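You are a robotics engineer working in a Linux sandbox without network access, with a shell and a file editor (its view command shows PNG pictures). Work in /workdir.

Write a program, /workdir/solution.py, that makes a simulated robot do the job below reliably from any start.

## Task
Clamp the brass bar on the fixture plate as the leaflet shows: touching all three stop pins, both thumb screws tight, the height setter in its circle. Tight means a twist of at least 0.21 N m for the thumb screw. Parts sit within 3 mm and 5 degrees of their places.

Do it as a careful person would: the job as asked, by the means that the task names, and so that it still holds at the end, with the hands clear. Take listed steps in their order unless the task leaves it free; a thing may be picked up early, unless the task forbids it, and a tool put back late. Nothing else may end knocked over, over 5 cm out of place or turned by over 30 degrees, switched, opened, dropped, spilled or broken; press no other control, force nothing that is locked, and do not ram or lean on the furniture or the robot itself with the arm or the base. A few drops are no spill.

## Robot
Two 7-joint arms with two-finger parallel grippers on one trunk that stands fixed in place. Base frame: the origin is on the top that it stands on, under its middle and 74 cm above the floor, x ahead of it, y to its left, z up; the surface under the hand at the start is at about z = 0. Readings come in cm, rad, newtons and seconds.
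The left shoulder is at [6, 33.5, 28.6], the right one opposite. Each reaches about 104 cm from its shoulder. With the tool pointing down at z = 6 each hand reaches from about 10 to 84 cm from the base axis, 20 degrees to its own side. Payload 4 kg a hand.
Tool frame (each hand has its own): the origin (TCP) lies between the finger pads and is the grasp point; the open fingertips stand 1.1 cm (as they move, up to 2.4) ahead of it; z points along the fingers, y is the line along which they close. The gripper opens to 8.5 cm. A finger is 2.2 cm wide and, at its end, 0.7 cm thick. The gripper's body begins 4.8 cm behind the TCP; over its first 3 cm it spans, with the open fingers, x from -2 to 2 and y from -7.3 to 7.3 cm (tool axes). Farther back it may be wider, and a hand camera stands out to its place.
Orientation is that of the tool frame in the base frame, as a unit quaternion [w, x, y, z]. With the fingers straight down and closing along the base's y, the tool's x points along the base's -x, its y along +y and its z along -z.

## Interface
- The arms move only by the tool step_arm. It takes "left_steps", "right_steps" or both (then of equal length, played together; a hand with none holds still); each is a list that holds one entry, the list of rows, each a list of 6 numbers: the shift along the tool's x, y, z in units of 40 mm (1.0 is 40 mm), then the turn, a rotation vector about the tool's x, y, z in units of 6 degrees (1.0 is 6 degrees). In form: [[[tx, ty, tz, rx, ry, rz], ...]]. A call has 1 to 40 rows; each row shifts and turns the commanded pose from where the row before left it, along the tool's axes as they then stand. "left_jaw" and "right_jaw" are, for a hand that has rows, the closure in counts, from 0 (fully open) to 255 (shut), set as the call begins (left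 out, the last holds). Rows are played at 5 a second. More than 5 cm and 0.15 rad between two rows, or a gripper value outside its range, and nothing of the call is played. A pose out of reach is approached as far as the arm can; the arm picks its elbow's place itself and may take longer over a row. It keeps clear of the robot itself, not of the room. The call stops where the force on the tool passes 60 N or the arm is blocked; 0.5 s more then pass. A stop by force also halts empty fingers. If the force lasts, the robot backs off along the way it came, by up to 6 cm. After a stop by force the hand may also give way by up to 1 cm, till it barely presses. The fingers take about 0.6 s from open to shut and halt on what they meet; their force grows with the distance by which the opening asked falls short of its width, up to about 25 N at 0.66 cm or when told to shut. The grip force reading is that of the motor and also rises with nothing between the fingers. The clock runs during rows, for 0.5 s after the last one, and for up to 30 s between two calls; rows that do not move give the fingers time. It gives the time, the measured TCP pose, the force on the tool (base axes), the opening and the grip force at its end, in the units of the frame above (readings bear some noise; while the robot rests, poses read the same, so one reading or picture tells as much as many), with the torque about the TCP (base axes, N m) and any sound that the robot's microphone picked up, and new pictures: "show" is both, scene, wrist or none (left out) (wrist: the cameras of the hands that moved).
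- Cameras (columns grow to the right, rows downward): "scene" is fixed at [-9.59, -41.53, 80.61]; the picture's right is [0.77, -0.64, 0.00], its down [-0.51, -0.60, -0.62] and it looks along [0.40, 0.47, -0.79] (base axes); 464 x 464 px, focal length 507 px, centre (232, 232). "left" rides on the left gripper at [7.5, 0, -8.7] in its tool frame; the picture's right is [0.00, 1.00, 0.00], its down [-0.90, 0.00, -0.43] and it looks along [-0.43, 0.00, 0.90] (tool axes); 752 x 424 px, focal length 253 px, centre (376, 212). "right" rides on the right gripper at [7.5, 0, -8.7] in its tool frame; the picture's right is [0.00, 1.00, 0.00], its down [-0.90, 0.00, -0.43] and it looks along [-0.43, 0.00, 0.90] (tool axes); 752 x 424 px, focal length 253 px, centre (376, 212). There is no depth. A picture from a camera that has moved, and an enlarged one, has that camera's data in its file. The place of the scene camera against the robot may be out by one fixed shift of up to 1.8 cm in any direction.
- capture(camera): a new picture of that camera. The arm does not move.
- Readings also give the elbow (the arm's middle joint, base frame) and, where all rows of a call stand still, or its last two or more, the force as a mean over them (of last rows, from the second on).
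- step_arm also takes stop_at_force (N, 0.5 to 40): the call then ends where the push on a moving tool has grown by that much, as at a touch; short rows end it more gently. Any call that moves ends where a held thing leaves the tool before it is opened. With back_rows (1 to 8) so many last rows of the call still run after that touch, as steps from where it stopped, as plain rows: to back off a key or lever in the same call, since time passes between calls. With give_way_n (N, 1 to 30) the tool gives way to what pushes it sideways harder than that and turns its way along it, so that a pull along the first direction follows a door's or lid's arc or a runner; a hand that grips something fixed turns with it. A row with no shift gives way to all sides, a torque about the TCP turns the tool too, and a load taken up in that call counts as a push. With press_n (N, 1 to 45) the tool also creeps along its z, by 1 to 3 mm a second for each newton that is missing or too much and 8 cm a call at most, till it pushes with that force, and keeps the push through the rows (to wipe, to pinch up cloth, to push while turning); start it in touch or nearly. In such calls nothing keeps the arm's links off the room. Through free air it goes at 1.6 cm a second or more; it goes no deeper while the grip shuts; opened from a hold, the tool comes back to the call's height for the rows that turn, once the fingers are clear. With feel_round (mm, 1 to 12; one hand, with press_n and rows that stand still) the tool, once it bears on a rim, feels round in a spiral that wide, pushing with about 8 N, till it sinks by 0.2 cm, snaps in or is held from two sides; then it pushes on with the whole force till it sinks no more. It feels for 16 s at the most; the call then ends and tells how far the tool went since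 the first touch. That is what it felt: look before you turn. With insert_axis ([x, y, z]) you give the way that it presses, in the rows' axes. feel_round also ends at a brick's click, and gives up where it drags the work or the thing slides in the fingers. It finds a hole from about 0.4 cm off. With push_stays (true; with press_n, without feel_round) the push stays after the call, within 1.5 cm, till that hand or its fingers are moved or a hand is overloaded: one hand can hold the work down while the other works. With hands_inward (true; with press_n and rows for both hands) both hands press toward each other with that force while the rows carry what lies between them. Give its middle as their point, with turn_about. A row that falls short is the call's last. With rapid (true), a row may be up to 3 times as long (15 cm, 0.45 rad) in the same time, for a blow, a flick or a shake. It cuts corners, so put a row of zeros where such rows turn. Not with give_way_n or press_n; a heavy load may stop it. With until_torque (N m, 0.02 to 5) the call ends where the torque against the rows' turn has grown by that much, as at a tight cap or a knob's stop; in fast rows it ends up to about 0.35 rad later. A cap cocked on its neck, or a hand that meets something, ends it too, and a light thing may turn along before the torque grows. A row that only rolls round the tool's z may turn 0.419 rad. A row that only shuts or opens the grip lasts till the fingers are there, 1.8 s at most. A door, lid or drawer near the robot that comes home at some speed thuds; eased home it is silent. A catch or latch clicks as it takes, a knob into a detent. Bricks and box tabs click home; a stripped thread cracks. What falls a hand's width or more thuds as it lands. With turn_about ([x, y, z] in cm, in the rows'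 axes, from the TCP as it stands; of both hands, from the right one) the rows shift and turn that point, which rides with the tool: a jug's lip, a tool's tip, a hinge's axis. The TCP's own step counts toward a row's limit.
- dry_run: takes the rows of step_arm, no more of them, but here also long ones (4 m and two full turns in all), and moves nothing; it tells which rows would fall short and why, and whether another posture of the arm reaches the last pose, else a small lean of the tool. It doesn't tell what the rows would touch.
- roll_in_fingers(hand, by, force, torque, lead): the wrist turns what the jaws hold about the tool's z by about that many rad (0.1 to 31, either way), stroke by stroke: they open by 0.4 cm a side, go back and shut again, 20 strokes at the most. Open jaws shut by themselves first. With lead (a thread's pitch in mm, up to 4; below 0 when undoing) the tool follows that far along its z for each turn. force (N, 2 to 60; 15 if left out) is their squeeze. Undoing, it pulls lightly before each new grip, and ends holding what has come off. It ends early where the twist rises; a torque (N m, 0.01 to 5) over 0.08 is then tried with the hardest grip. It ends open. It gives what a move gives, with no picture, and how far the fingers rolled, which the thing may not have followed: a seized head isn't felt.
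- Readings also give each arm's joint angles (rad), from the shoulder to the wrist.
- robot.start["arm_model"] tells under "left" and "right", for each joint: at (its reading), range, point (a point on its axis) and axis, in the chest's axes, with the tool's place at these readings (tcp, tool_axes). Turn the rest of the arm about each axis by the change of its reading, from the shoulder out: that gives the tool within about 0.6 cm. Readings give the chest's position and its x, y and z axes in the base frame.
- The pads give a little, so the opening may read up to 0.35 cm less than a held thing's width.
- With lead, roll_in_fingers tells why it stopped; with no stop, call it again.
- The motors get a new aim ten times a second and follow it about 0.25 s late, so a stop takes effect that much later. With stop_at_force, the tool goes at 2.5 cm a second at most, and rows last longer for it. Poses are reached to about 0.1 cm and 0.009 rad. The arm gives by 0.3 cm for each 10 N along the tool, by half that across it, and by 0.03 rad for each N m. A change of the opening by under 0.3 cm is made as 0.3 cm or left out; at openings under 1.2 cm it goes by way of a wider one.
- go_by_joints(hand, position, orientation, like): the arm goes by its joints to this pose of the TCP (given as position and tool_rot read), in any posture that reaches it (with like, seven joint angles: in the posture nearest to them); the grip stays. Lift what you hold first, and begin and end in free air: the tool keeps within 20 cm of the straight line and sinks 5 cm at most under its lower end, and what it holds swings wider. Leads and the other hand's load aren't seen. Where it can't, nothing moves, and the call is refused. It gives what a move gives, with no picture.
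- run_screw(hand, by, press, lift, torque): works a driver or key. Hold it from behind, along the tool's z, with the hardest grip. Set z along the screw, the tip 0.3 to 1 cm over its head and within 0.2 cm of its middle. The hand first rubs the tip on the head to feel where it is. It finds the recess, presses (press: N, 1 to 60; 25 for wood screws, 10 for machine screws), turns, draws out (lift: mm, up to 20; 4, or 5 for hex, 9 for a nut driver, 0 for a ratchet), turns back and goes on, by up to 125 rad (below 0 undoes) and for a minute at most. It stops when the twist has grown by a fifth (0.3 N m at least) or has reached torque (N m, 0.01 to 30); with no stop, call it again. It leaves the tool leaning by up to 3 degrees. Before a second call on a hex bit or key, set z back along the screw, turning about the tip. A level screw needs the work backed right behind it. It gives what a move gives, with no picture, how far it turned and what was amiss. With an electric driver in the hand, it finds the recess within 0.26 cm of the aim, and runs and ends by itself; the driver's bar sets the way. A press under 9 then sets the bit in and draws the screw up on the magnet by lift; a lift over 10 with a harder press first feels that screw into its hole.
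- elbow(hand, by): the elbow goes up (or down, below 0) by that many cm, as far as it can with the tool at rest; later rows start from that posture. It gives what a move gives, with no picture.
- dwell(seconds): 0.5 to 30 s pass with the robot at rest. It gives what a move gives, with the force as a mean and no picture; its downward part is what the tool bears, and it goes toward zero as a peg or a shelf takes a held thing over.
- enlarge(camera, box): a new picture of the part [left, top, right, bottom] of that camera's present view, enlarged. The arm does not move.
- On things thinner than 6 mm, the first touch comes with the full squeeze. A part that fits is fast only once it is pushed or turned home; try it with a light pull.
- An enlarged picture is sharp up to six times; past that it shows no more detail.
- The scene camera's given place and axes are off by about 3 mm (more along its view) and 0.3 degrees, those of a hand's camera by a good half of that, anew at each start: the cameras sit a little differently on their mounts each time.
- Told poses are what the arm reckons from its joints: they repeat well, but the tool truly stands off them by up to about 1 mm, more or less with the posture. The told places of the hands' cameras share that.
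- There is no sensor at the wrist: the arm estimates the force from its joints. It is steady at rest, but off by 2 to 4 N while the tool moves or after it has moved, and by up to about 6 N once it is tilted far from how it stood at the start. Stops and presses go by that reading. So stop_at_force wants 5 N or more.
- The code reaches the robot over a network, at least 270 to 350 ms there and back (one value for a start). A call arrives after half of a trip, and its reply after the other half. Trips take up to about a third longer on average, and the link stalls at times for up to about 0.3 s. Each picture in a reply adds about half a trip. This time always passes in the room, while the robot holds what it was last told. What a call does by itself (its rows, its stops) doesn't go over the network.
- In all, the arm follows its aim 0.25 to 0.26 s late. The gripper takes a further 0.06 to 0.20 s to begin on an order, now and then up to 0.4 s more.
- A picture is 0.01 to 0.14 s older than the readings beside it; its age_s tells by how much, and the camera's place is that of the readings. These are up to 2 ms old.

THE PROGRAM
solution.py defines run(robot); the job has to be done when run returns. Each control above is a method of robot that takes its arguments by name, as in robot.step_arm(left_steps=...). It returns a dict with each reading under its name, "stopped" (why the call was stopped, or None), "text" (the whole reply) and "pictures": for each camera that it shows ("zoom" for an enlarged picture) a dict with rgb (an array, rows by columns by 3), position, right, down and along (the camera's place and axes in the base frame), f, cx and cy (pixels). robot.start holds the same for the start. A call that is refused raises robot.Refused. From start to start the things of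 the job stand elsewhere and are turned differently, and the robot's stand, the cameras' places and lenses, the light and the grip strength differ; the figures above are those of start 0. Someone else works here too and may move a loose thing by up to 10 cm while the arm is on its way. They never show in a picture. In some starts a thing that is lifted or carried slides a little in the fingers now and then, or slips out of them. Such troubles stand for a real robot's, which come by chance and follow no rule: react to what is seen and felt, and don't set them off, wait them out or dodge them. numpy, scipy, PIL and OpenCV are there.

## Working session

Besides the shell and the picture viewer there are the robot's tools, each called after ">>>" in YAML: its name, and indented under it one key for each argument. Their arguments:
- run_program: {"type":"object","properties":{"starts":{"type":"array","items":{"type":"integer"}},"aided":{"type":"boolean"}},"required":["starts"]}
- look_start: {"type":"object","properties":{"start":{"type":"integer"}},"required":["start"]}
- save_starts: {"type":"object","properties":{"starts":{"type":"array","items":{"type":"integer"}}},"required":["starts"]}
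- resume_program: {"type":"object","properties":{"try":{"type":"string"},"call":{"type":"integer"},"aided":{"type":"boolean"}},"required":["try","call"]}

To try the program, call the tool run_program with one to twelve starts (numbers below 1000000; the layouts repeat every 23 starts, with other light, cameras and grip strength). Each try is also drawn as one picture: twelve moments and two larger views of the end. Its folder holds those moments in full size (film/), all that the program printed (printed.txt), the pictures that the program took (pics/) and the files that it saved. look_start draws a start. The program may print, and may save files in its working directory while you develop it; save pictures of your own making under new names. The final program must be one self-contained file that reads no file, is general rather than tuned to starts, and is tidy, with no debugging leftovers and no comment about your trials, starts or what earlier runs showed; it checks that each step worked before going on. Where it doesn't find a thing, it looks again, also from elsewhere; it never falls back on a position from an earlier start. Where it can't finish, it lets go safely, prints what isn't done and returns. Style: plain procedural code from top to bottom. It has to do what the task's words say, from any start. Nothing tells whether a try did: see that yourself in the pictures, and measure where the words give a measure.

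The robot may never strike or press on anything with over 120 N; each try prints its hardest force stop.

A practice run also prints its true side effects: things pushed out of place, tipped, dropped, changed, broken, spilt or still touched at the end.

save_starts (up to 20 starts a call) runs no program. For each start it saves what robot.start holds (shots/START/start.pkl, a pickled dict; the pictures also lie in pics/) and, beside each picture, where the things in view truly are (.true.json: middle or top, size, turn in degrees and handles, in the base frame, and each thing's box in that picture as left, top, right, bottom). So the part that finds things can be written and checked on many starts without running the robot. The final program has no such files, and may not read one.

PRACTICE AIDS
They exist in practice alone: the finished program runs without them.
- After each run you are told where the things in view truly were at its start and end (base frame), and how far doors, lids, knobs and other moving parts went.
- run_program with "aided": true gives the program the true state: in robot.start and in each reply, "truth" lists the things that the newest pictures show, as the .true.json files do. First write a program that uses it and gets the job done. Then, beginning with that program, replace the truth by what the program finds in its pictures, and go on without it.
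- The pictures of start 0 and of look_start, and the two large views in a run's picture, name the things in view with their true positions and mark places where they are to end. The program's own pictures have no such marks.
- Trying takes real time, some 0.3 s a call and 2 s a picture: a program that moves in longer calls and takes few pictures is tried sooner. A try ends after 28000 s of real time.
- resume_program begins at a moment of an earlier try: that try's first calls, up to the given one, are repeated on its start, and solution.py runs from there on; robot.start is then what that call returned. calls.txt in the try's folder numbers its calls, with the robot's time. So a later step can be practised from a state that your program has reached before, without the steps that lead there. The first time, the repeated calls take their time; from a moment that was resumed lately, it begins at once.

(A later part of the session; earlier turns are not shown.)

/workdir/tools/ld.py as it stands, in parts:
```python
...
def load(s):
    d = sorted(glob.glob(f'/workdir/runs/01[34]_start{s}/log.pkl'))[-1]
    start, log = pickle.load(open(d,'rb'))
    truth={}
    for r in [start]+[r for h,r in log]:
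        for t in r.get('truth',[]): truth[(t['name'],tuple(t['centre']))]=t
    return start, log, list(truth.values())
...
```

>>> run_program:
  starts: [129]

```text
start 129: the program ran to its end; ended at 47 s after 17 calls; force stops 0; side effects: none; picture: runs/037_start129/film.png
truly, at the start (base frame, cm): rest button middle [43.9, -10.7, 1.1], turned -36.0 degrees; stop pin middle [26.4, -4.6, 1.8], turned 10.0 degrees; rest button middle [41.5, -8.0, 0.8], turned 88.0 degrees; stop pin middle [8.8, -9.2, 1.8], turned -123.0 degrees; rest button middle [8.3, 2.9, 1.1], turned 118.0 degrees; stop pin middle [45.5, -17.7, 1.8], turned -164.0 degrees; brass bar middle [31.0, -44.8, 0.6], turned 82.0 degrees; heel post middle [41.4, -16.7, 2.1], turned -5.0 degrees; clamp strap middle [18.1, -16.6, 0.6], turned -76.0 degrees; heel post middle [45.6, -4.8, 2.1], turned -94.0 degrees; clamp strap middle [14.9, -48.6, 0.6], turned 163.0 degrees; height setter middle [25.7, -58.9, 1.0], turned -68.0 degrees; thumb screw middle [34.1, -63.0, 1.6], turned -20.0 degrees; thumb screw middle [41.2, -36.2, 1.6], turned -126.0 degrees; clamping leaflet middle [58.7, -25.4, 13.3], turned -90.0 degrees
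truly, at the end (base frame, cm): rest button middle [43.9, -10.7, 1.1], turned -36.0 degrees; stop pin middle [26.4, -4.6, 1.8], turned 10.0 degrees; rest button middle [41.5, -8.0, 0.8], turned 88.0 degrees; stop pin middle [8.8, -9.2, 1.8], turned -123.0 degrees; rest button middle [8.3, 2.9, 1.1], turned 118.0 degrees; stop pin middle [45.5, -17.7, 1.8], turned -164.0 degrees; brass bar middle [31.0, -44.8, 0.6], turned 82.0 degrees; heel post middle [41.4, -16.7, 2.1], turned -5.0 degrees; clamp strap middle [18.1, -16.6, 0.6], turned -76.0 degrees; heel post middle [45.6, -4.8, 2.1], turned -94.0 degrees; clamp strap middle [14.9, -48.6, 0.6], turned 163.0 degrees; height setter middle [25.7, -58.9, 1.0], turned -68.0 degrees; thumb screw middle [34.1, -63.0, 1.6], turned -20.0 degrees; thumb screw middle [41.2, -36.2, 1.6], turned -126.0 degrees; fan middle [39.5, 47.0, 1.4], turned -90.0 degrees; cover middle [29.0, 41.5, 0.8], turned -90.0 degrees
7
```

```bash
cd /workdir; cat runs/037_start129/log.txt | cut -c1-260; ls runs | tail -5; python3 -c "
import pickle
st=pickle.load(open('shots/129/start.pkl','rb'))
for k in st:
    if k not in ('pictures','arm_model','text'): print(k,st[k])
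print(st['arm_model'])
"
```

```text
   1    1.3 no route right [-0.52 0.37 0.30 1.38 -0.11 1.41 -2.32] [-0.22 -0.09 -0.00 1.71 0.00 1.52 0.22]
   1    1.3 back off right [-14.52 -14.52 -12.03 -13.90]
   1    1.3 no route right [-0.52 0.37 0.30 1.38 -0.11 1.41 -2.32] [-0.22 -0.09 -0.00 1.71 0.00 1.52 0.22]
   1    1.3 back off right [-14.52 -14.52 -12.03 -13.90]
   1    1.3 no route right [-0.52 0.37 0.30 1.38 -0.11 1.41 -2.32] [-0.22 -0.09 -0.00 1.71 0.00 1.52 0.22]
   1    1.3 back off right [-14.52 -14.52 -12.03 -13.90]
   2    3.2 hop left 4 [0.59 0.19 0.00 1.69 -0.10 1.41 2.57] True [0.53 0.19 -0.07 1.69 -0.09 1.41 2.56] (31.98,11.99,30.01 t170 y-180)
   3    3.2 no route right [-0.52 0.37 0.30 1.38 -0.11 1.41 -2.32] [-0.22 -0.09 -0.00 1.71 0.00 1.52 0.22]
   3    3.2 back off right [-14.53 -14.53 -12.02 -13.89]
   3    3.2 no route right [-0.52 0.37 0.30 1.38 -0.11 1.41 -2.32] [-0.22 -0.09 -0.00 1.71 0.00 1.52 0.22]
   3    3.2 back off right [-14.53 -14.53 -12.02 -13.89]
   3    3.2 no route right [-0.52 0.37 0.30 1.38 -0.11 1.41 -2.32] [-0.22 -0.09 -0.00 1.71 0.00 1.52 0.22]
   3    3.2 back off right [-14.53 -14.53 -12.02 -13.89]
   4    5.6 hop left 4 [0.68 0.13 0.00 1.84 -0.35 1.44 2.29] True [0.64 0.13 -0.04 1.84 -0.35 1.44 2.29] (19.92,7.98,30.01 t155 y-165)
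   5    5.6 no route right [-0.52 0.37 0.31 1.38 -0.11 1.41 -2.32] [-0.22 -0.09 -0.00 1.71 0.00 1.52 0.22]
   5    5.6 back off right [-14.52 -14.52 -12.03 -13.90]
   5    5.6 no route right [-0.52 0.37 0.31 1.38 -0.11 1.41 -2.32] [-0.22 -0.09 -0.00 1.71 0.00 1.52 0.22]
   5    5.6 back off right [-14.52 -14.52 -12.03 -13.90]
   5    5.6 no route right [-0.52 0.37 0.31 1.38 -0.11 1.41 -2.32] [-0.22 -0.09 -0.00 1.71 0.00 1.52 0.22]
   5    5.6 back off right [-14.52 -14.52 -12.03 -13.90]
   6   10.5 hop left 4 [0.51 0.05 0.00 1.84 -0.17 1.16 1.12] True [0.59 0.05 0.09 1.85 -0.17 1.16 1.13] (33.96,12.00,30.00 t170 y-90)
   7   10.5 no route right [-0.52 0.37 0.31 1.38 -0.11 1.41 -2.32] [-0.22 -0.09 -0.00 1.71 0.00 1.52 0.22]
   7   10.5 back off right [-14.52 -14.52 -12.03 -13.90]
   7   10.5 no route right [-0.52 0.37 0.31 1.38 -0.11 1.41 -2.32] [-0.22 -0.09 -0.00 1.71 0.00 1.52 0.22]
   7   10.5 back off right [-14.52 -14.52 -12.03 -13.90]
   7   10.5 no route right [-0.52 0.37 0.31 1.38 -0.11 1.41 -2.32] [-0.22 -0.09 -0.00 1.71 0.00 1.52 0.22]
   7   10.5 back off right [-14.52 -14.52 -12.03 -13.90]
   8   18.0 hop left 4 [0.76 0.02 0.00 1.90 0.21 1.04 -0.85] True [0.76 0.02 0.00 1.90 0.21 1.04 -0.85] (35.98,12.02,30.01 t165 y-0)
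   9   18.0 no route right [-0.52 0.37 0.31 1.38 -0.11 1.41 -2.32] [-0.22 -0.09 -0.00 1.71 0.00 1.52 0.22]
   9   18.0 back off right [-14.52 -14.52 -12.03 -13.90]
   9   18.0 no route right [-0.52 0.37 0.31 1.38 -0.11 1.41 -2.32] [-0.22 -0.09 -0.00 1.71 0.00 1.52 0.22]
   9   18.0 back off right [-14.52 -14.52 -12.03 -13.90]
   9   18.0 no route right [-0.52 0.37 0.31 1.38 -0.11 1.41 -2.32] [-0.22 -0.09 -0.00 1.71 0.00 1.52 0.22]
   9   18.0 back off right [-14.52 -14.52 -12.03 -13.90]
  10   22.2 hop left 4 [-0.05 -0.19 -0.00 2.08 -0.01 0.98 0.05] True [-0.03 -0.19 0.01 2.08 -0.01 0.98 0.05] (36.02,33.99,30.00 t165 y-0)
  11   22.2 no route right [-0.52 0.37 0.31 1.38 -0.11 1.41 -2.32] [-0.22 -0.09 -0.00 1.71 0.00 1.52 0.22]
  11   22.2 back off right [-14.52 -14.52 -12.03 -13.90]
  11   22.2 no route right [-0.52 0.37 0.31 1.38 -0.11 1.41 -2.32] [-0.22 -0.09 -0.00 1.71 0.00 1.52 0.22]
  11   22.2 back off right [-14.52 -14.52 -12.03 -13.90]
  11   22.2 no route right [-0.52 0.37 0.31 1.38 -0.11 1.41 -2.32] [-0.22 -0.09 -0.00 1.71 0.00 1.52 0.22]
  11   22.2 back off right [-14.52 -14.52 -12.03 -13.90]
  12   29.7 hop left 4 [0.32 -0.04 -0.00 1.99 0.34 1.32 -2.00] True [0.17 -0.04 -0.14 1.99 0.34 1.32 -1.98] (31.97,35.03,29.96 t160 y90)
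  13   29.7 no route right [-0.52 0.37 0.31 1.38 -0.11 1.41 -2.32] [-0.22 -0.09 -0.00 1.71 0.00 1.52 0.22]
  13   29.7 back off right [-14.52 -14.52 -12.03 -13.90]
  13   29.7 no route right [-0.52 0.37 0.31 1.38 -0.11 1.41 -2.32] [-0.22 -0.09 -0.00 1.71 0.00 1.52 0.22]
  13   29.7 back off right [-14.52 -14.52 -12.03 -13.90]
  13   29.7 no route right [-0.52 0.37 0.31 1.38 -0.11 1.41 -2.32] [-0.22 -0.09 -0.00 1.71 0.00 1.52 0.22]
  13   29.7 back off right [-14.52 -14.52 -12.03 -13.90]
  14   33.5 hop left 4 [0.12 0.20 0.00 1.75 0.17 1.59 -2.77] True [0.12 0.20 -0.00 1.75 0.17 1.59 -2.77] (31.95,35.03,29.97 t155 y150)
  17   47.2 hop left 4 [-0.62 -0.04 -0.00 1.73 0.00 1.45 0.62] True [-0.42 -0.05 0.19 1.74 0.01 1.45 0.61] (29.97,49.99,36.00 t180 y-0)
  17   47.2 no route right [-0.52 0.37 0.31 1.38 -0.11 1.41 -2.32] [0.59 0.19 0.00 1.69 -0.10 1.41 2.57]
  17   47.2 back off right [-14.51 -14.51 -12.46 -13.91]
  17   47.2 no route right [-0.52 0.37 0.31 1.38 -0.11 1.41 -2.32] [0.59 0.19 0.00 1.69 -0.10 1.41 2.57]
  17   47.2 back off right [-14.51 -14.51 -12.46 -13.91]
  17   47.2 no route right [-0.52 0.37 0.31 1.38 -0.11 1.41 -2.32] [0.59 0.19 0.00 1.69 -0.10 1.41 2.57]
  17   47.2 back off right [-14.51 -14.51 -12.46 -13.91]
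  17   47.2 no route right [-0.52 0.37 0.31 1.38 -0.11 1.41 -2.32] [0.68 0.13 0.00 1.84 -0.35 1.44 2.29]
  17   47.2 back off right [-14.51 -14.51 -12.46 -13.91]
  17   47.2 no route right [-0.52 0.37 0.31 1.38 -0.11 1.41 -2.32] [0.68 0.13 0.00 1.84 -0.35 1.44 2.29]
  17   47.2 back off right [-14.51 -14.51 -12.46 -13.91]
  17   47.2 no route right [-0.52 0.37 0.31 1.38 -0.11 1.41 -2.32] [0.68 0.13 0.00 1.84 -0.35 1.44 2.29]
  17   47.2 back off right [-14.51 -14.51 -12.46 -13.91]
  17   47.2 no route right [-0.52 0.37 0.31 1.38 -0.11 1.41 -2.32] [0.51 0.05 0.00 1.84 -0.17 1.16 1.12]
  17   47.2 back off right [-14.51 -14.51 -12.46 -13.91]
  17   47.2 no route right [-0.52 0.37 0.31 1.38 -0.11 1.41 -2.32] [0.51 0.05 0.00 1.84 -0.17 1.16 1.12]
  17   47.2 back off right [-14.51 -14.51 -12.46 -13.91]
  17   47.2 no route right [-0.52 0.37 0.31 1.38 -0.11 1.41 -2.32] [0.51 0.05 0.00 1.84 -0.17 1.16 1.12]
  17   47.2 back off right [-14.51 -14.51 -12.46 -13.91]
  17   47.2 no route right [-0.52 0.37 0.31 1.38 -0.11 1.41 -2.32] [0.76 0.02 0.00 1.90 0.21 1.04 -0.85]
  17   47.2 back off right [-14.51 -14.51 -12.46 -13.91]
  17   47.2 no route right [-0.52 0.37 0.31 1.38 -0.11 1.41 -2.32] [0.76 0.02 0.00 1.90 0.21 1.04 -0.85]
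  17   47.2 back off right [-14.51 -14.51 -12.46 -13.91]
  17   47.2 no route right [-0.52 0.37 0.31 1.38 -0.11 1.41 -2.32] [0.76 0.02 0.00 1.90 0.21 1.04 -0.85]
  17   47.2 back off right [-14.51 -14.51 -12.46 -13.91]
  17   47.2 no route right [-0.52 0.37 0.31 1.38 -0.11 1.41 -2.32] [-0.05 -0.19 -0.00 2.08 -0.01 0.98 0.05]
  17   47.2 back off right [-14.51 -14.51 -12.46 -13.91]
  17   47.2 no route right [-0.52 0.37 0.31 1.38 -0.11 1.41 -2.32] [-0.05 -0.19 -0.00 2.08 -0.01 0.98 0.05]
  17   47.2 back off right [-14.51 -14.51 -12.46 -13.91]
  17   47.2 no route right [-0.52 0.37 0.31 1.38 -0.11 1.41 -2.32] [-0.05 -0.19 -0.00 2.08 -0.01 0.98 0.05]
  17   47.2 back off right [-14.51 -14.51 -12.46 -13.91]
  17   47.2 no route right [-0.52 0.37 0.31 1.38 -0.11 1.41 -2.32] [0.32 -0.04 -0.00 1.99 0.34 1.32 -2.00]
  17   47.2 back off right [-14.51 -14.51 -12.46 -13.91]
  17   47.2 no route right [-0.52 0.37 0.31 1.38 -0.11 1.41 -2.32] [0.32 -0.04 -0.00 1.99 0.34 1.32 -2.00]
  17   47.2 back off right [-14.51 -14.51 -12.46 -13.91]
  17   47.2 no route right [-0.52 0.37 0.31 1.38 -0.11 1.41 -2.32] [0.32 -0.04 -0.00 1.99 0.34 1.32 -2.00]
  17   47.2 back off right [-14.51 -14.51 -12.46 -13.91]
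  17   47.2 no route right [-0.52 0.37 0.31 1.38 -0.11 1.41 -2.32] [0.12 0.20 0.00 1.75 0.17 1.59 -2.77]
  17   47.2 back off right [-14.51 -14.51 -12.46 -13.91]
  17   47.2 no route right [-0.52 0.37 0.31 1.38 -0.11 1.41 -2.32] [0.12 0.20 0.00 1.75 0.17 1.59 -2.77]
  17   47.2 back off right [-14.51 -14.51 -12.46 -13.91]
  17   47.2 no route right [-0.52 0.37 0.31 1.38 -0.11 1.41 -2.32] [0.12 0.20 0.00 1.75 0.17 1.59 -2.77]
  17   47.2 back off right [-14.51 -14.51 -12.46 -13.91]
cpu 3
035_start130
035_start131
035_start132
035_start136
037_start129
stopped None
time_s 0.0
left_position [37.59, -0.64, 25.02]
left_tool_rot [0.0, 0.001, 1.0, 0.001]
left_contact_force [0.0, 0.0, 0.0]
left_ft_torque [0.0, 0.0, 0.0]
left_opening 8.52
left_grip_force 0.0
left_joint angles [0.77, 0.414, -0.065, 1.522, 0.028, 1.21, 2.302]
left_elbow [18.49, 21.58, 67.11]
right_position [40.75, -63.28, 31.61]
right_tool_rot [0.0, 0.0, 1.0, 0.0]
right_contact_force [0.0, 0.0, 0.0]
right_ft_torque [0.0, 0.0, 0.0]
right_opening 8.52
right_grip_force 0.0
right_joint angles [-0.515, 0.368, 0.305, 1.382, -0.11, 1.407, -2.323]
right_elbow [19.1, -41.1, 67.8]
chest position [-0.0, 0.0, 28.59]
chest axes [[1.0, -0.0002, 0.0], [0.0002, 1.0, 0.0], [0.0, 0.0, 1.0]]
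{'left': {'at': [0.76952, 0.41347, -0.06528, 1.5221, 0.02862, 1.20864, 2.30279], 'range': [[-3.05433, 3.05433], [-2.19911, 2.19911], [-3.05433, 3.05433], [0.03491, 2.53073], [-3.05433, 3.05433], [-2.04204, 2.04204], [-3.05433, 3.05433]], 'point': [[6.0, 33.0, -12.83], [6.37, 33.39, 0.0], [12.89, 27.96, 19.27], [18.49, 21.65, 38.55], [31.03, 6.73, 31.15], [37.63, -0.65, 27.38], [37.6, -0.64, 10.64]], 'axis': [[0.0, 0.0, -1.0], [0.6958, 0.7183, 0.0], [0.2886, -0.2795, 0.9158], [0.7372, 0.6751, -0.0262], [0.6242, -0.6955, -0.3558], [0.7443, 0.6678, 0.0005], [-0.0008, 0.0016, -1.0]], 'slides': [False, False, False, False, False, False, False], 'tcp': [37.59, -0.62, -3.57], 'tool_axes': [[-1.0, 0.0007, 0.0008], [0.0007, 1.0, 0.0016], [-0.0008, 0.0016, -1.0]]}, 'right': {'at': [-0.51452, 0.36914, 0.30613, 1.3823, -0.11048, 1.40621, -2.32286], 'range': [[-3.05433, 3.05433], [-2.19911, 2.19911], [-3.05433, 3.05433], [0.03491, 2.53073], [-3.05433, 3.05433], [-2.04204, 2.04204], [-3.05433, 3.05433]], 'point': [[6.0, -33.0, -12.83], [5.74, -33.47, 0.0], [12.03, -37.76, 19.62], [19.09, -41.05, 39.18], [33.59, -55.63, 35.71], [40.74, -63.26, 33.98], [40.76, -63.25, 17.24]], 'axis': [[0.0, 0.0, 1.0], [0.4921, 0.8706, 0.0], [-0.3141, 0.1775, -0.9327], [0.7139, 0.6918, -0.1087], [-0.6737, 0.7208, 0.1631], [0.7306, 0.6828, 0.0], [-0.0005, 0.0005, 1.0]], 'slides': [False, False, False, False, False, False, False], 'tcp': [40.76, -63.26, 3.03], 'tool_axes': [[-1.0, 0.0004, -0.0005], [0.0004, 1.0, -0.0005], [0.0005, -0.0005, -1.0]]}}
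```

```bash
cd /workdir; python3 - <<'EOF'
import glob,json,numpy as np,re
rows={}
for f in glob.glob('runs/*/pics/000_right.json')+glob.glob('shots/*/pics/000_right.json'):
    m=re.search(r'start(\d+)/pics|shots/(\d+)/',f); s=int(m.group(1) or m.group(2))
    try:
        r=json.load(open(f)); l=json.load(open(f.replace('right','left')))
    except Exception as e: continue
    key=[k for k in r if 'pos' in k][0]
    rows.setdefault(s,(np.array(r[key])+[7.5,0,-8.7],np.array(l[key])+[7.5,0,-8.7]))
R=np.array([v[0] for v in rows.values()]); L=np.array([v[1] for v in rows.values()])
print(len(rows)); print('R',R.min(0),R.max(0)); print('L',L.min(0),L.max(0))
for s in sorted(rows,key=lambda s:(s%23,s)): print(s%23,s,rows[s][0].round(0),rows[s][1].round(0))
EOF
grep -n "def balance_white" -A16 src/30_see.py; grep -n "white" src/*.py
```

```text
119
R [ 35.66 -63.2   24.01] [53.76  5.83 35.02]
L [34.44 -8.3  24.28] [54.27 62.39 35.06]
0 0 [ 43. -17.  30.] [42. 20. 32.]
0 23 [ 43. -17.  35.] [47. 27. 28.]
0 46 [ 50. -21.  27.] [41. 21. 31.]
0 69 [ 50. -22.  28.] [48. 26. 27.]
0 92 [ 51. -20.  25.] [40. 22. 34.]
0 115 [ 43. -17.  26.] [42. 18. 35.]
1 1 [ 45. -10.  27.] [47. 28. 28.]
1 24 [ 44. -12.  29.] [42. 19. 30.]
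1 47 [ 44. -15.  25.] [47. 28. 31.]
1 70 [ 50. -21.  26.] [48. 25. 30.]
1 93 [ 43. -15.  26.] [39. 25. 34.]
1 116 [ 44. -12.  25.] [47. 27. 30.]
2 2 [ 48. -24.  31.] [44. 13. 29.]
2 25 [ 47. -27.  30.] [54.  9. 28.]
2 48 [ 41. -20.  34.] [43. 15. 26.]
2 71 [ 41. -20.  35.] [45. 12. 32.]
2 94 [ 50. -31.  30.] [45. 10. 30.]
2 117 [ 40. -22.  28.] [45.  9. 24.]
3 3 [38.  2. 32.] [44. 48. 30.]
3 26 [38.  0. 28.] [42. 62. 27.]
3 49 [37.  4. 30.] [41. 47. 28.]
3 72 [38.  2. 29.] [34. 52. 35.]
3 95 [37.  6. 28.] [49. 54. 27.]
3 118 [37.  6. 34.] [44. 59. 32.]
4 4 [ 43. -16.  31.] [48. 25. 30.]
4 27 [ 43. -15.  34.] [47. 28. 33.]
4 50 [ 42. -19.  35.] [41. 21. 28.]
4 73 [ 50. -22.  29.] [41. 21. 31.]
4 96 [ 53. -23.  25.] [42. 20. 35.]
4 119 [ 49. -23.  25.] [41. 21. 29.]
5 5 [ 45. -10.  26.] [45. 31. 26.]
5 28 [38. -3. 33.] [47. 27. 34.]
5 51 [37. -4. 32.] [47. 27. 34.]
5 74 [ 45. -11.  30.] [36. 28. 33.]
5 97 [45. -8. 29.] [43. 33. 31.]
5 120 [45. -6. 29.] [46. 29. 25.]
6 6 [ 42. -20.  35.] [50. 21. 29.]
6 29 [ 43. -17.  27.] [43. 16. 31.]
6 52 [ 50. -21.  24.] [41. 21. 33.]
6 75 [ 44. -12.  27.] [47. 27. 31.]
6 98 [ 44. -12.  30.] [43. 17. 26.]
6 121 [ 44. -13.  25.] [42. 19. 29.]
7 7 [ 37. -28.  35.] [45.  8. 30.]
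7 30 [ 36. -28.  34.] [54.  9. 28.]
7 53 [ 50. -43.  29.] [54.  5. 33.]
7 76 [ 42. -35.  30.] [54.  6. 32.]
7 99 [ 43. -45.  27.] [54.  4. 32.]
7 122 [ 46. -40.  31.] [54.  2. 30.]
8 8 [ 47. -42.  26.] [45. 11. 30.]
8 31 [ 48. -34.  28.] [54.  7. 30.]
8 54 [ 46. -29.  28.] [45.  8. 31.]
8 77 [ 41. -35.  31.] [54.  4. 34.]
8 100 [ 36. -29.  34.] [45.  9. 29.]
8 123 [ 45. -31.  27.] [54.  7. 33.]
9 9 [ 48. -26.  34.] [44. 12. 34.]
9 32 [ 47. -28.  34.] [52. 15. 25.]
9 55 [ 48. -26.  26.] [54.  9. 27.]
9 78 [ 41. -21.  28.] [44. 13. 32.]
9 101 [ 46. -29.  24.] [44. 12. 34.]
9 124 [ 48. -26.  28.] [46.  6. 26.]
10 10 [37. -7. 34.] [39. 24. 29.]
10 33 [ 45. -10.  29.] [51. 32. 30.]
10 56 [ 45. -10.  31.] [50. 38. 29.]
10 79 [ 54. -10.  25.] [37. 27. 34.]
10 102 [37. -4. 29.] [36. 28. 35.]
10 125 [46. -4. 25.] [43. 33. 26.]
11 11 [ 53. -42.  29.] [44. 13. 25.]
11 34 [ 46. -29.  33.] [45.  8. 35.]
11 57 [ 46. -29.  26.] [54.  7. 30.]
11 80 [ 46. -28.  32.] [45.  9. 26.]
11 126 [ 48. -26.  26.] [37.  9. 33.]
12 12 [38.  1. 35.] [51. 50. 32.]
12 35 [38. -0. 33.] [52. 49. 30.]
12 58 [37. -4. 31.] [50. 45. 27.]
12 81 [37. -3. 30.] [43. 48. 31.]
12 127 [38. -0. 32.] [51. 45. 24.]
13 13 [ 43. -46.  31.] [46.  4. 26.]
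13 36 [ 37. -28.  35.] [38.  3. 27.]
13 59 [ 37. -28.  34.] [46.  3. 24.]
13 82 [ 45. -36.  32.] [37.  3. 28.]
13 128 [ 43. -34.  26.] [54.  8. 32.]
14 14 [ 41. -46.  33.] [38. -2. 27.]
14 37 [ 44. -61.  25.] [54. -6. 30.]
14 83 [ 39. -59.  32.] [45. -8. 34.]
14 129 [ 41. -63.  32.] [38. -1. 25.]
15 15 [ 37. -28.  33.] [37.  4. 28.]
15 38 [ 47. -27.  33.] [54.  7. 29.]
15 61 [ 45. -31.  28.] [45.  6. 25.]
15 84 [ 47. -27.  25.] [54.  5. 34.]
15 130 [ 44. -38.  27.] [54.  9. 30.]
16 16 [ 46. -28.  25.] [45.  8. 33.]
16 39 [ 45. -31.  34.] [45. 10. 30.]
16 85 [ 46. -28.  30.] [45.  8. 31.]
16 131 [ 47. -27.  26.] [44. 13. 30.]
17 17 [37. -5. 30.] [40. 22. 33.]
17 40 [54. -9. 25.] [50. 38. 35.]
17 86 [ 44. -12.  25.] [54. 38. 29.]
17 132 [ 44. -14.  33.] [47. 34. 29.]
18 18 [ 45. -30.  24.] [37.  9. 35.]
18 41 [ 40. -22.  28.] [52. 16. 25.]
18 87 [ 46. -28.  27.] [43. 15. 35.]
18 110 [ 49. -24.  25.] [45. 10. 32.]
19 19 [ 52. -34.  25.] [46.  6. 25.]
19 42 [ 45. -30.  33.] [45.  8. 32.]
19 88 [ 45. -30.  27.] [46.  3. 26.]
19 111 [ 45. -43.  24.] [54.  4. 28.]
20 20 [37. -5. 29.] [47. 43. 32.]
20 43 [54. -9. 27.] [45. 31. 26.]
20 89 [45. -9. 31.] [50. 41. 31.]
20 112 [45. -8. 30.] [53. 39. 28.]
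21 21 [37. -6. 35.] [47. 41. 35.]
21 44 [46. -5. 28.] [42. 34. 26.]
21 90 [37. -5. 30.] [51. 51. 25.]
21 113 [38. -1. 28.] [38. 38. 32.]
21 136 [38. -3. 29.] [51. 37. 24.]
22 22 [ 43. -33.  30.] [46.  4. 25.]
22 45 [ 45. -30.  33.] [54.  4. 31.]
22 91 [ 38. -26.  34.] [54.  4. 34.]
22 114 [ 46. -29.  33.] [54.  4. 33.]
57:def balance_white(hand, views):
58-    """The commonest colour in a hand's pictures is that of the bench top."""
59-    colours = np.concatenate([view['rgb'][:230:4, 150:600:4].reshape(-1, 3)
60-                              for view in views if view['hand'] == hand])
61-    colours = np.log(colours + 6.0)
62-    tints = colours - colours[:, 1:2]
63-    common = np.median(tints, 0)
64-    for _ in range(3):
65-        alike = np.abs(tints - common).max(1) < 0.06
66-        common = np.median(tints[alike], 0)
67-    S['white'][hand] = (common + np.median(colours[alike, 1])).astype(np.float32)
68-
69-
70-def ramp(value, low, high):
71-    return np.clip((value - low) / (high - low), 0, 1)
72-
73-
src/30_see.py:54:    return np.log(colours + np.float32(6)) - S['white'][view['hand']]
src/30_see.py:57:def balance_white(hand, views):
src/30_see.py:67:    S['white'][hand] = (common + np.median(colours[alike, 1])).astype(np.float32)
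src/55_parts.py:342:            balance_white(hand, views)
src/90_run.py:22:    S.update(robot=robot, now=robot.start, parts=[], held=None, lost={}, doubted=[], avoided=[], white={},
```

```bash
cd /workdir; cat src/70_handle.py
```

```text
# ---------------------------------------------------------------- handling parts

def ends_of(kind, pose):
    return carried(pose, np.outer((-1, 1), [FLAT[kind][0], 0, 0] if kind in FLAT else ROUND[kind][-1][2] * UP))


def step_aside(hand):
    """Shift a hand sideways for a second line of sight; tells whether it could."""
    tool = tool_pose(hand)
    ways = np.array([side * 9 * tool[:3, 1] + 3 * UP for side in (1, -1)])
    merit = merits(hand, np.array([tool, tool]), ways, opening(hand), bench_solids(), 0)
    return np.isfinite(merit.max()) and slide(hand, shifted(tool, ways[merit.argmax()]), 1.5, stop_at_force=15)


def inspect(hand, part):
    """Look closely at a loose part and set its pose right; tells whether it is still there.

    Whether a lying screw's tip is up or down, or how a propped part slants, shows only from a second place.
    """
    kind, screens = part['kind'], bench_solids([part])
    scope = ends_of(kind, part['pose']), WIDTH[kind] / 2 + 2.5
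    views = [close_view(hand, *scope)]
    if (kind == 'screw' or is_propped(kind, part['pose'])) and step_aside(hand):
        views.append(close_view(hand, *scope))
        slide(hand, views[0]['tool'], 1.5)
    kept, kept_score = settle(kind, part['pose'], views, screens, (0.6, 0.45, 0.3, 0.2, 0.12, 0.1))
    tries = [polished(kept, kept_score, views, screens) if kind == 'screw' else (kept, 1.12 * kept_score)]
    tries.append(identify(kind, coloured_middle(kind, kept), views, screens, heading(kept[:3, 0])))
    if kind in ROUND and tries[-1][1] < SURE[kind] + 0.08:
        tries.append(identify(kind, strongest_colour(kind, part['pose'], views), views, screens))
    if kind in SINKS and tries[-1][1] < 2 * SURE[kind]:
        tries += [identify(kind, coloured_middle(kind, tries[-1][0]) + 0.5 * turn(angle * UP)[:, 0], views, screens)
                  for angle in np.arange(4) * PI / 2]
    pose, score = max(tries, key=lambda item: item[1])
    note('inspect', kind, part['pose'], len(views), [(item, round(value, 2)) for item, value in tries])
    if score < SURE[kind] / (1 + 0.5 * min(doubts(kind, part['pose']), 2)):
        return False
    part['pose'] = pose
    return True


def adjusted(part, move):
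    """A move carried over to where its part is now seen, if that is near and still clear; else None."""
    was, solids = move['pick'] @ move['grip'], bench_solids([part])
    pose = min(variants(part['kind'], part['pose']), key=lambda item: angle_between(item, was))
    pick = pose @ np.linalg.inv(move['grip'])
    merit = merits(move['hand'], pick[None], move['away'], move['open'], solids, floor_under(pose, solids))
    near = angle_between(pose, was) < 0.2 and np.linalg.norm((pose - was)[:3, 3]) < 1.5
    return dict(move, pick=pick) if near and np.isfinite(merit[0]) else None


def approach(part, move, goal):
    """Bring a hand over a part, as it truly lies; gives the move as then planned, or None."""
    for _ in range(4):
        hand = move['hand']
        if not go_to(hand, hover_of(move)):
            break
        set_jaw(hand, move['open'])
        if not inspect(hand, part):
            S['doubted'].append((part['kind'], part['pose'][:3, 3]))
            seek(part, part['pose'][:3, 3])
            break
        ready = adjusted(part, move)
        move = ready or plan(part, goal)
        if ready or move is None:
            return move
    avoid(move['hand'], move['pick'])
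    return None


def still_holds(hand):
    return abs(opening(hand) - S['gripped']) < 0.35


def let_go(hand, width, away):
    """Open the fingers and draw back."""
    set_jaw(hand, width)
    S['held'] = None
    slide(hand, shifted(tool_pose(hand), away), 1.2)


def close_on(move):
    """Come down from over a part and grip it; tells whether the fingers found its width."""
    hand = move['hand']
    reached = slide(hand, hover_of(move)) and slide(hand, move['pick'], 0.4, stop_at_force=10)
    if reached:
        set_jaw(hand, 0)
    note('grip', reached, opening(hand), tool_pose(hand)[:3, 3] - move['pick'][:3, 3])
    if reached and move['least'] - 0.5 < opening(hand) < move['width'] + 0.5:
        return True
    let_go(hand, move['open'], hover_of(move)[:3, 3] - tool_pose(hand)[:3, 3])
    avoid(hand, move['pick'])
    return False


def take(part, move):
    """Grip a part and lift it; tells whether the hand then holds it."""
    hand = move['hand']
    if not close_on(move):
        return False
    S.update(held=part, holder=hand, gripped=opening(hand))
    S['grip'] = np.linalg.inv(tool_pose(hand)) @ move['pick'] @ move['grip']
    if not move['cramped']:
        S['grip'][1, 3] = 0
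    slide(hand, shifted(tool_pose(hand), move['away']), 1.0)
    return still_holds(hand)


def lower(hand, pose, force=8):
    """Come down to a pose, the last of the way slowly; gives by how much the tool stays above it."""
    near = shifted(pose, UP)
    if tool_pose(hand)[2, 3] < near[2, 3] + 0.3 or slide(hand, near, 0.5, stop_at_force=10):
        slide(hand, shifted(pose, -0.1 * UP), 0.15, stop_at_force=force)
    note('lower', round(tool_pose(hand)[2, 3] - pose[2, 3], 2), S['now'][hand + '_contact_force'], opening(hand))
    return tool_pose(hand)[2, 3] - pose[2, 3]


def set_down(part, move):
    """Leave the held part on an open place, and look for it there if it did not come down as meant.

    A flat part that stands on its edge is then tipped over by a finger.
    """
    hand, kind = move['hand'], part['kind']
    as_meant = lower(hand, move['place']) < 0.5 and still_holds(hand)
    part['pose'] = move['target']
    if is_edgewise(kind, move['target']):
        let_go(hand, move['open'] + 0.6, (WIDTH[kind] - 0.85) * UP)
        slide(hand, tool_pose(hand) @ frame([0, move['open'] / 2 + 1.7, 0]), 0.3, stop_at_force=10)
    let_go(hand, move['open'] + 0.6, HOVER * UP)
    if not as_meant or is_edgewise(kind, move['target']):
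        seek(part, part['pose'][:3, 3])


def sighted_shift(views, strap=None):
    """By how much a hand's pictures show the plate, or a fitted strap, off its known place.

    If they do not show it, that hand's last shift holds. A strap may also have swung round its post;
    that goes into its pose.
    """
    kind, pose = ('plate', S['plate']) if strap is None else ('strap', strap['pose'])
    hand, pivot = views[0]['hand'], [0 if strap is None else STRAP_HOLES[0], 0, 0]
    screens = above_plate([strap])
    if S['held']:
        screens += part_solids(S['held']['kind'], tool_pose(S['holder']) @ S['grip'])
    doubt = (0.15, 0.15, 1e-3, 1e-4, 1e-4, 1e-3 if strap is None else 0.04)
    starts = [shifted(pose, [x, y, 0]) for x in (0, -0.2, 0.2) for y in (0, -0.2, 0.2)]
    seen, agreement = max((fit(kind, start, views, doubt, (0.3, 0.2, 0.15, 0.1, 0.08), screens,
                               pivot=carried(start, pivot)) for start in starts), key=lambda item: item[1])
    if agreement > (0.33 if strap is None else 0.2):
        S['shift'][hand] = carried(seen, pivot) - carried(pose, pivot)
    note('shift', kind, S['shift'][hand], round(np.degrees(angle_between(seen, pose)), 1), round(agreement, 2))
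    if strap is not None and agreement > 0.25:
        strap['pose'] = shifted(seen, -S['shift'][hand])
    return S['shift'][hand]


def watch(hand, points):
    """Bring the other hand to see some points from along this one's closing line; tells whether it does."""
    idle, tool, tools, worth = other(hand), tool_pose(hand), [], []
    for side, skew, rise, distance in itertools.product((0, PI), np.linspace(-0.7, 0.7, 5), (0.45, 0.7), (24, 36)):
        eye = points.mean(0) + turn((heading(tool[:3, 1]) + side + skew) * UP) @ turn([0, -rise, 0]) @ [distance, 0, 0]
        if not hidden(arm_solids(hand) + tall_solids(), points, eye).any():
            axes = [hand_axes(yaw, tilt) for yaw in np.arange(0, 2 * PI, PI / 6) for tilt in (0.4, 0, -0.4, -0.8)]
            tools += [frame(eye - item @ CAMERA_IN_TOOL, item) for item in axes]
            worth += [6 * np.cos(skew) * np.cos(rise) - 0.06 * distance] * len(axes)
    tools = np.reshape(tools, (-1, 4, 4))
    local = ((points - tools[:, None, :3, 3]) @ tools[:, :3, :3]).reshape(-1, 3)
    lens = dict(bare_view(idle), tool=np.eye(4))
    shown = (in_picture(lens, pixels(lens, local), 50)
             & ~hidden(hand_solids(np.eye(4), opening(idle)), local, CAMERA_IN_TOOL)).reshape(-1, len(points)).all(1)
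    if not shown.any():
        return False
    holder = arm_solids(hand) + arm_solids(hand, posture_at(hand, shifted(tool, -HOVER * UP)))
    solids = bench_solids() + [(pose, half + 3, is_round) for pose, half, is_round in holder]
    merit = merits(idle, tools[shown], 0 * UP, opening(idle), solids, 0) + np.array(worth)[shown]
    merit -= 0.2 * np.abs(posture(idle, tools[shown])[0] - joints(idle)).max(1)
    note('watch', idle, tools[shown][merit.argmax()], merit.max())
    for pose in tools[shown][np.argsort(-merit)[:min(np.isfinite(merit).sum(), 12)]]:
        if route(idle, joints(idle), posture_at(idle, pose), opening(idle), bench_solids() + arm_solids(hand), None):
            return swing_to(idle, pose)
    return False


def aim(cameras, target, strap):
    """Look at the held part over its target; gives the tool pose that puts it there.

    A screw is aimed at the hole of its strap; if it is not seen in the fingers, None is given.
    """
    kind, tool = S['held']['kind'], tool_pose(S['holder'])
    held, axes = tool @ S['grip'], tool[:3, :3]
    scope = [*ends_of(kind, held), *ends_of(kind, target)], WIDTH[kind] / 2 + 2.2
    views = [close_view(hand, *scope) for hand in cameras]
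    shifts = [sighted_shift([view], strap) for view in views[::-1]][::-1]
    views = [dict(view, tool=shifted(view['tool'], shifts[0] - shift)) for view, shift in zip(views, shifts)]
    pivot = carried(tool, (tip_ahead(opening(S['holder'])) - 0.5) * UP)
    doubt = (0.3, 0.1, 0.3, 0.03, 0.1, 0.03) if len(views) > 1 else (0.3, 0.1, 0.015, 0.01, 0.06, 0.01)
    starts = [nudged(held, np.array([0, 0, 0, 0, angle, 0]), pivot, axes)
              for angle in (np.linspace(-0.32, 0.32, 9) if len(views) > 1 else [0])]
    seen, agreement = max((fit(kind, start, views, doubt, (0.4, 0.3, 0.2, 0.15, 0.12, 0.08), axes=axes, pivot=pivot)
                           for start in starts), key=lambda item: item[1])
    note('aim', kind, len(views), ((seen - held)[:3, 3] @ axes), np.degrees(Rotation.from_matrix(seen[:3, :3] @ held[:3, :3].T).as_rotvec() @ axes), round(agreement, 2), seen)
    if agreement > (0.2 if strap is None else 0.3):
        held, S['grip'] = seen, np.linalg.inv(tool) @ seen
    elif strap is not None:
        return None
    target = shifted(target, shifts[0] + strap_swing(strap))
    if kind in ROUND:
        target[:3, :3] = turn(np.cross(held[:3, 2], UP)) @ held[:3, :3]
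    return target @ np.linalg.inv(S['grip'])


def strap_swing(strap):
    """By how much a strap's screw hole stands off the plate's, as the strap has swung round its post."""
    if strap is None:
        return 0 * UP
    return (STRAP_HOLES[1] - STRAP_HOLES[0]) * (strap['pose'] - strap['home'])[:3, 0]


def sink(hand, pose, allowed, may_feel):
    """Lower the held part to a pose, feeling round for its hole if need be; tells whether it got there."""
    if lower(hand, pose, 6) > allowed and may_feel and still_holds(hand):
        command('step_arm', **{hand + '_steps': [[[0.0] * 6] * 3]}, press_n=8, feel_round=3,
                insert_axis=[*map(float, -tool_pose(hand)[2, :3])])
        note('feel', tool_pose(hand)[:3, 3] - pose[:3, 3])
    return tool_pose(hand)[2, 3] - pose[2, 3] < allowed and still_holds(hand)


def has_room(hand, pose):
    """Whether the hand can come down to a pose to which it must first be turned."""
    solids = bench_solids()
    return (angle_between(pose, tool_pose(hand)) < 0.08
            or np.isfinite(merits(hand, pose[None], HOVER * UP, opening(hand), solids, PLATE_TOP)[0]))


def insert(hand, target, depth, strap):
    """Bring the held part down on its target, which it enters by this depth; tells whether it did.

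    The other hand watches a screw, a part that lay askew and one that has missed once. A screw goes
    into its strap first and draws that into line.
    """
    cameras, hover = [hand], tool_pose(hand)
    first_watched = 0 if strap is not None or is_propped(S['held']['kind'], S['held']['pose']) else 1
    way_down = target[:3, 3] + np.outer((0.5, 2, 4) if strap is None else (0.5, 2, 4, 6), UP)
    for attempt in range(4):
        if attempt == first_watched and slide(hand, hover, 1.0) and watch(hand, way_down):
            cameras.append(other(hand))
        if attempt <= first_watched:
            pose = aim(cameras, target, strap)
        if pose is None or not still_holds(hand) or not has_room(hand, pose):
            break
        above = shifted(pose, (depth + 0.7) * UP)
        if not slide(hand, above, 0.5, stop_at_force=10) and tool_pose(hand)[2, 3] > above[2, 3]:
            slide(hand, shifted(tool_pose(hand), 0.7 * UP))
        pose = aim(cameras, target, strap) if still_holds(hand) else None
        if pose is None or not has_room(hand, pose):
            break
        slide(hand, shifted(pose, (tool_pose(hand) - pose)[2, 3] * UP))
        if strap is None:
            if sink(hand, pose, max(depth - 0.35, 0.45), depth > 0 and attempt > 1):
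                return True
        elif sink(hand, shifted(pose, (depth - 1.2) * UP), 0.5, attempt > 1):
            slide(hand, shifted(tool_pose(hand), -strap_swing(strap)), 0.1)
            if sink(hand, shifted(tool_pose(hand), (pose - tool_pose(hand))[2, 3] * UP), 0.6, False):
                strap['pose'] = strap['home']
                return True
    return False


def sighted_pose(hand, part, target):
    """The pose at which a close look shows a part on or near its target, or None."""
    kind, screens = part['kind'], bench_solids([part])
    view = close_view(hand, ends_of(kind, target), WIDTH[kind] / 2 + 2.5)
    part['pose'] = target
    shift = sighted_shift([view])
    doubt = (0.015, 0.015, 0.5, 1e-4, 1e-4, 1e-4) if kind in SINKS else (0.4, 0.4, 1e-3, 1e-4, 1e-4, 0.05)
    seen, agreement = fit(kind, shifted(target, shift), [view], doubt, (0.5, 0.35, 0.2, 0.12, 0.08), screens)
    score = certainty(kind, seen, agreement, [view], screens)
    note('seated', kind, (seen - target)[:3, 3] - shift, round(np.degrees(angle_between(seen, target)), 1), round(score, 2))
    return shifted(seen, -shift) if score > SURE[kind] else None


def is_seated(hand, part, target):
    """Look at a part, from other sides too if need be; tells whether it sits at its target."""
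    kind = part['kind']
    for hand in itertools.chain([hand], viewpoints(target[:3, 3], 3)):
        pose = sighted_pose(hand, part, target)
        if pose is None:
            continue
        off = (pose - target)[:3, 3]
        straight = kind in ROUND or angle_between(pose, target) < 0.07
        if straight and np.hypot(*off[:2]) < OFF_ALLOWED.get(kind, 0.35) and off[2] < 0.6:
            part['pose'] = target if kind in RING_OF else pose
            return True
        if kind not in RING_OF:
            part['pose'] = pose
            return False
    seek(part, target[:3, 3])
    return False


def fitted(kind, near):
    return min((part for part in S['parts'] if part['kind'] == kind and part['home'] is not None),
               key=lambda part: np.linalg.norm((part['pose'] - near)[:3, 3]))


def push_bar(hand):
    """Push the held bar to its end pin, then press it to the two side pins with one open finger."""
    ahead, along = S['plate'][:3, :2].T
    slide(hand, shifted(tool_pose(hand), 0.8 * along), 0.1, stop_at_force=14)
    note('end push', tool_pose(hand)[:3, 3], S['now'][hand + '_contact_force'], opening(hand))
    set_jaw(hand, WIDTH['bar'] + PLAY)
    S['held'], start = None, tool_pose(hand)
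    slide(hand, shifted(start, 1.3 * ahead), 0.1, stop_at_force=12)
    note('push', (tool_pose(hand) - start)[:3, 3], S['now'][hand + '_contact_force'], opening(hand))
    slide(hand, shifted(tool_pose(hand), 0.5 * along), 0.1)
    note('drag', (tool_pose(hand) - start)[:3, 3], S['now'][hand + '_contact_force'], opening(hand))
    slide(hand, shifted(tool_pose(hand), (0.2 - (tool_pose(hand) - start)[:3, 3] @ ahead) * ahead), 0.2)


def move_over(points, aways, width):
    """Bring the better placed hand, fingers down, so that a point of it lies over a place."""
    tools = np.array([frame(points[1] - hand_axes(yaw) @ points[0], hand_axes(yaw))
                      for yaw in np.arange(0, 2 * PI, PI / 12)])
    merit = np.array([merits(hand, tools, aways, width, bench_solids(S['parts']), 0)
                      - 0.1 * np.abs(posture(hand, tools)[0] - joints(hand)).max(1)
                      - 0.02 * np.linalg.norm(tool_pose(hand)[:3, 3] - points[1]) for hand in SIDE])
    for which, i in zip(*np.unravel_index(np.argsort(-merit, axis=None)[:4], merit.shape)):
        if np.isfinite(merit[which, i]) and go_to(list(SIDE)[which], shifted(tools[i], aways)):
            set_jaw(list(SIDE)[which], width)
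            return list(SIDE)[which]
    return None


def touches_pins(bar):
    """Look straight down between the bar and each stop pin; tells whether all pins stand and no gap shows."""
    holes, views = np.array(holes_for('pin')), []
    contacts = holes + 0.6 * unit(bar['pose'][:3, 3] - holes) + 2 * UP
    hand = move_over((CAMERA_IN_TOOL, contacts.mean(0) + 17 * UP), 0 * UP, 5.0)
    if hand is None:
        return False
    for contact in contacts:
        slide(hand, shifted(tool_pose(hand), contact + 17 * UP - carried(tool_pose(hand), CAMERA_IN_TOOL)))
        views.append(close_view(hand, [contact], 3.0))
    shift, gaps = sighted_shift(views), []
    for hole, view in zip(holes, views):
        pin = fitted('pin', frame(hole))
        if overlap('pin', shifted(pin['pose'], shift), [view], bench_solids([pin])) < 0.2:
            return False
        seen = fit('bar', shifted(bar['pose'], shift), [view], (0.2, 0.2, 1e-3, 1e-4, 1e-4, 0.02),
                   (0.3, 0.2, 0.12, 0.08, 0.06), bench_solids([bar]))[0]
        gaps.append(distance_to(part_solids('bar', seen), (hole + shift + 1.6 * UP)[None])[0] - WIDTH['pin'] / 2)
    note('gaps', np.round(gaps, 3).tolist().__repr__())
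    return max(gaps) < GAP_ALLOWED


def push_home(bar):
    """See that the bar touches its pins, and push it again while it does not."""
    for _ in range(3):
        if touches_pins(bar):
            return
        picks = [pick for pick in pick_options('bar', bar['pose'], bench_solids([bar])) if suits('bar', pick['grip'])]
        if picks and go_to(picks[0]['hand'], hover_of(picks[0])):
            hand = picks[0]['hand']
            set_jaw(hand, picks[0]['open'])
            if close_on(picks[0]):
                push_bar(hand)
                let_go(hand, picks[0]['open'], HOVER * UP)
                bar['pose'] = bar['home']


def install(part, move):
    """Fit the held part at its goal; tells whether it sits there."""
    hand, kind, target = move['hand'], part['kind'], move['target']
    depth = {**SINKS, 'strap': 0.8, 'screw': 3.5}.get(kind, 0.0)
    strap = fitted('strap', target) if kind == 'screw' else None
    short_of_pins = -0.2 * (S['plate'][:3, 0] + S['plate'][:3, 1]) * (kind == 'bar')
    if not insert(hand, shifted(target, short_of_pins), depth, strap):
        avoid(hand, move['place'])
        return False
    if kind == 'bar':
        push_bar(hand)
    let_go(hand, move['open'], HOVER * UP)
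    return is_seated(hand, part, target)


def seek(part, place):
    """Look for a part that is not where it was."""
    forget(part)
    S['lost'][part['kind']] = place * [1, 1, 0]
    look_round(place * [1, 1, 0])


def put_aside(part, move):
    """Leave the held part on an open place, else where it came from, else right below the hand."""
    hand, kind = move['hand'], part['kind']
    slide(hand, shifted(tool_pose(hand), max(move['place'][2, 3] + HOVER - tool_pose(hand)[2, 3], 0) * UP), 1.0)
    hold = dict(move, pick=tool_pose(hand), grip=S['grip'])
    aside = staging(kind, [hold], np.arccos(np.clip(part['pose'][2, 2], -1, 1)), None, bench_solids())
    for way in filter(None, (aside, dict(move, place=move['pick'], target=part['pose']))):
        if opening(hand) > EMPTY and go_to(hand, shifted(way['place'], HOVER * UP)):
            set_down(part, way)
            return
    if opening(hand) > EMPTY:
        lay_down(hand)


def lay_down(hand):
    """Lower whatever the hand holds till it touches, and let go."""
    slide(hand, shifted(tool_pose(hand), -tool_pose(hand)[2, 3] * UP), 0.5, stop_at_force=8)
    set_jaw(hand, min(opening(hand) + PLAY, FULLY_OPEN))
    slide(hand, shifted(tool_pose(hand), HOVER * UP), 1.2)


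def carry_out(part, move):
    """Make one move with a part; tells whether the part then sits at its goal."""
    hand, part['moves'] = move['hand'], part.get('moves', 0) + 1
    note('move', part['kind'], hand, move['pick'], move['place'], move['final'], move['cramped'])
    if take(part, move) and go_to(hand, shifted(move['place'], HOVER * UP)) and still_holds(hand):
        if not move['final']:
            set_down(part, move)
        elif install(part, move):
            return True
    if S['held'] is not None and opening(hand) > EMPTY:
        put_aside(part, move)
    if S['held'] is not None:
        S['held'] = None
        seek(part, (tool_pose(hand) @ S['grip'])[:3, 3])
    return False


def fit_part(kind, goal):
    """Do one step of the leaflet; tells whether a part of this kind then sits at its goal."""
    note('step', kind)
    S['avoided'], surveys = [], 0
    for _ in range(30):
        part, move = next_move(kind, goal)
        if move is None:
            if surveys == 5:
                break
            S['avoided'], surveys = [], surveys + 1
            look_again(kind, surveys)
            continue
        move = approach(part, move, goal if part['kind'] == kind else None)
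        if move is not None and carry_out(part, move):
            part['home'] = goal
            return True
    return False


def sweep(part, first):
    """Push a part that the fingers cannot get round into the open; gives about where it then lies."""
    place = part['pose'][:3, 3]
    on_bench = floor_under(part['pose'], bench_solids([part])) == 0
    for hand, tool, shift in strokes(part)[first:first + 4] if on_bench else []:
        note('sweep', part['kind'], part['pose'], hand, tool, shift)
        set_jaw(hand, 0)
        if go_to(hand, shifted(tool, HOVER * UP)):
            if slide(hand, tool, 0.4, stop_at_force=10):
                slide(hand, shifted(tool, shift), 0.4, stop_at_force=10)
            slide(hand, shifted(tool_pose(hand), HOVER * UP), 1.2)
            return place + shift / 2
    return place


def look_again(kind, count):
    """Seek afresh the loose parts of a kind, then the missing ones where one was lost and all over the bench.

    From the second time on, the loose ones are first pushed out of where they are stuck.
    """
    note('look again', kind, count)
    strictness = max(1.25 - 0.25 * count, 0.5)
    for part in [part for part in S['parts'] if part['kind'] == kind and part['home'] is None]:
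        if any(part is item for item in S['parts']):
            seek(part, sweep(part, 2 * (count % 2)) if count > 1 else part['pose'][:3, 3])
    if missing(kind) and kind in S['lost']:
        look_round(S['lost'][kind], strictness)
    if missing(kind):
        find_parts(overview(2.0 * (count % 4)), *S['bench'], strictness)


def part_at(goal):
    return next((part for part in S['parts'] if np.array_equal(part['home'], goal)), None)


def fit_all(kinds):
    """Do the steps for some kinds of part in their order, and again those that a last look finds undone."""
    steps = [(kind, goal) for kind, goal in goals() if kind in kinds]
    for _ in range(3):
        if not all(part_at(goal) or fit_part(kind, goal) for kind, goal in steps):
            return False
        parts = [part_at(goal) for _, goal in steps]
        hand = move_over((CAMERA_IN_TOOL, S['plate'][:3, 3] + 24 * UP), 0 * UP, 5.0) if len(parts) > 1 else None
        for part in parts if hand else []:
            if not is_seated(hand, part, part['home']):
                part['home'] = None
        if all(part_at(goal) for _, goal in steps):
            return True
    return False
```

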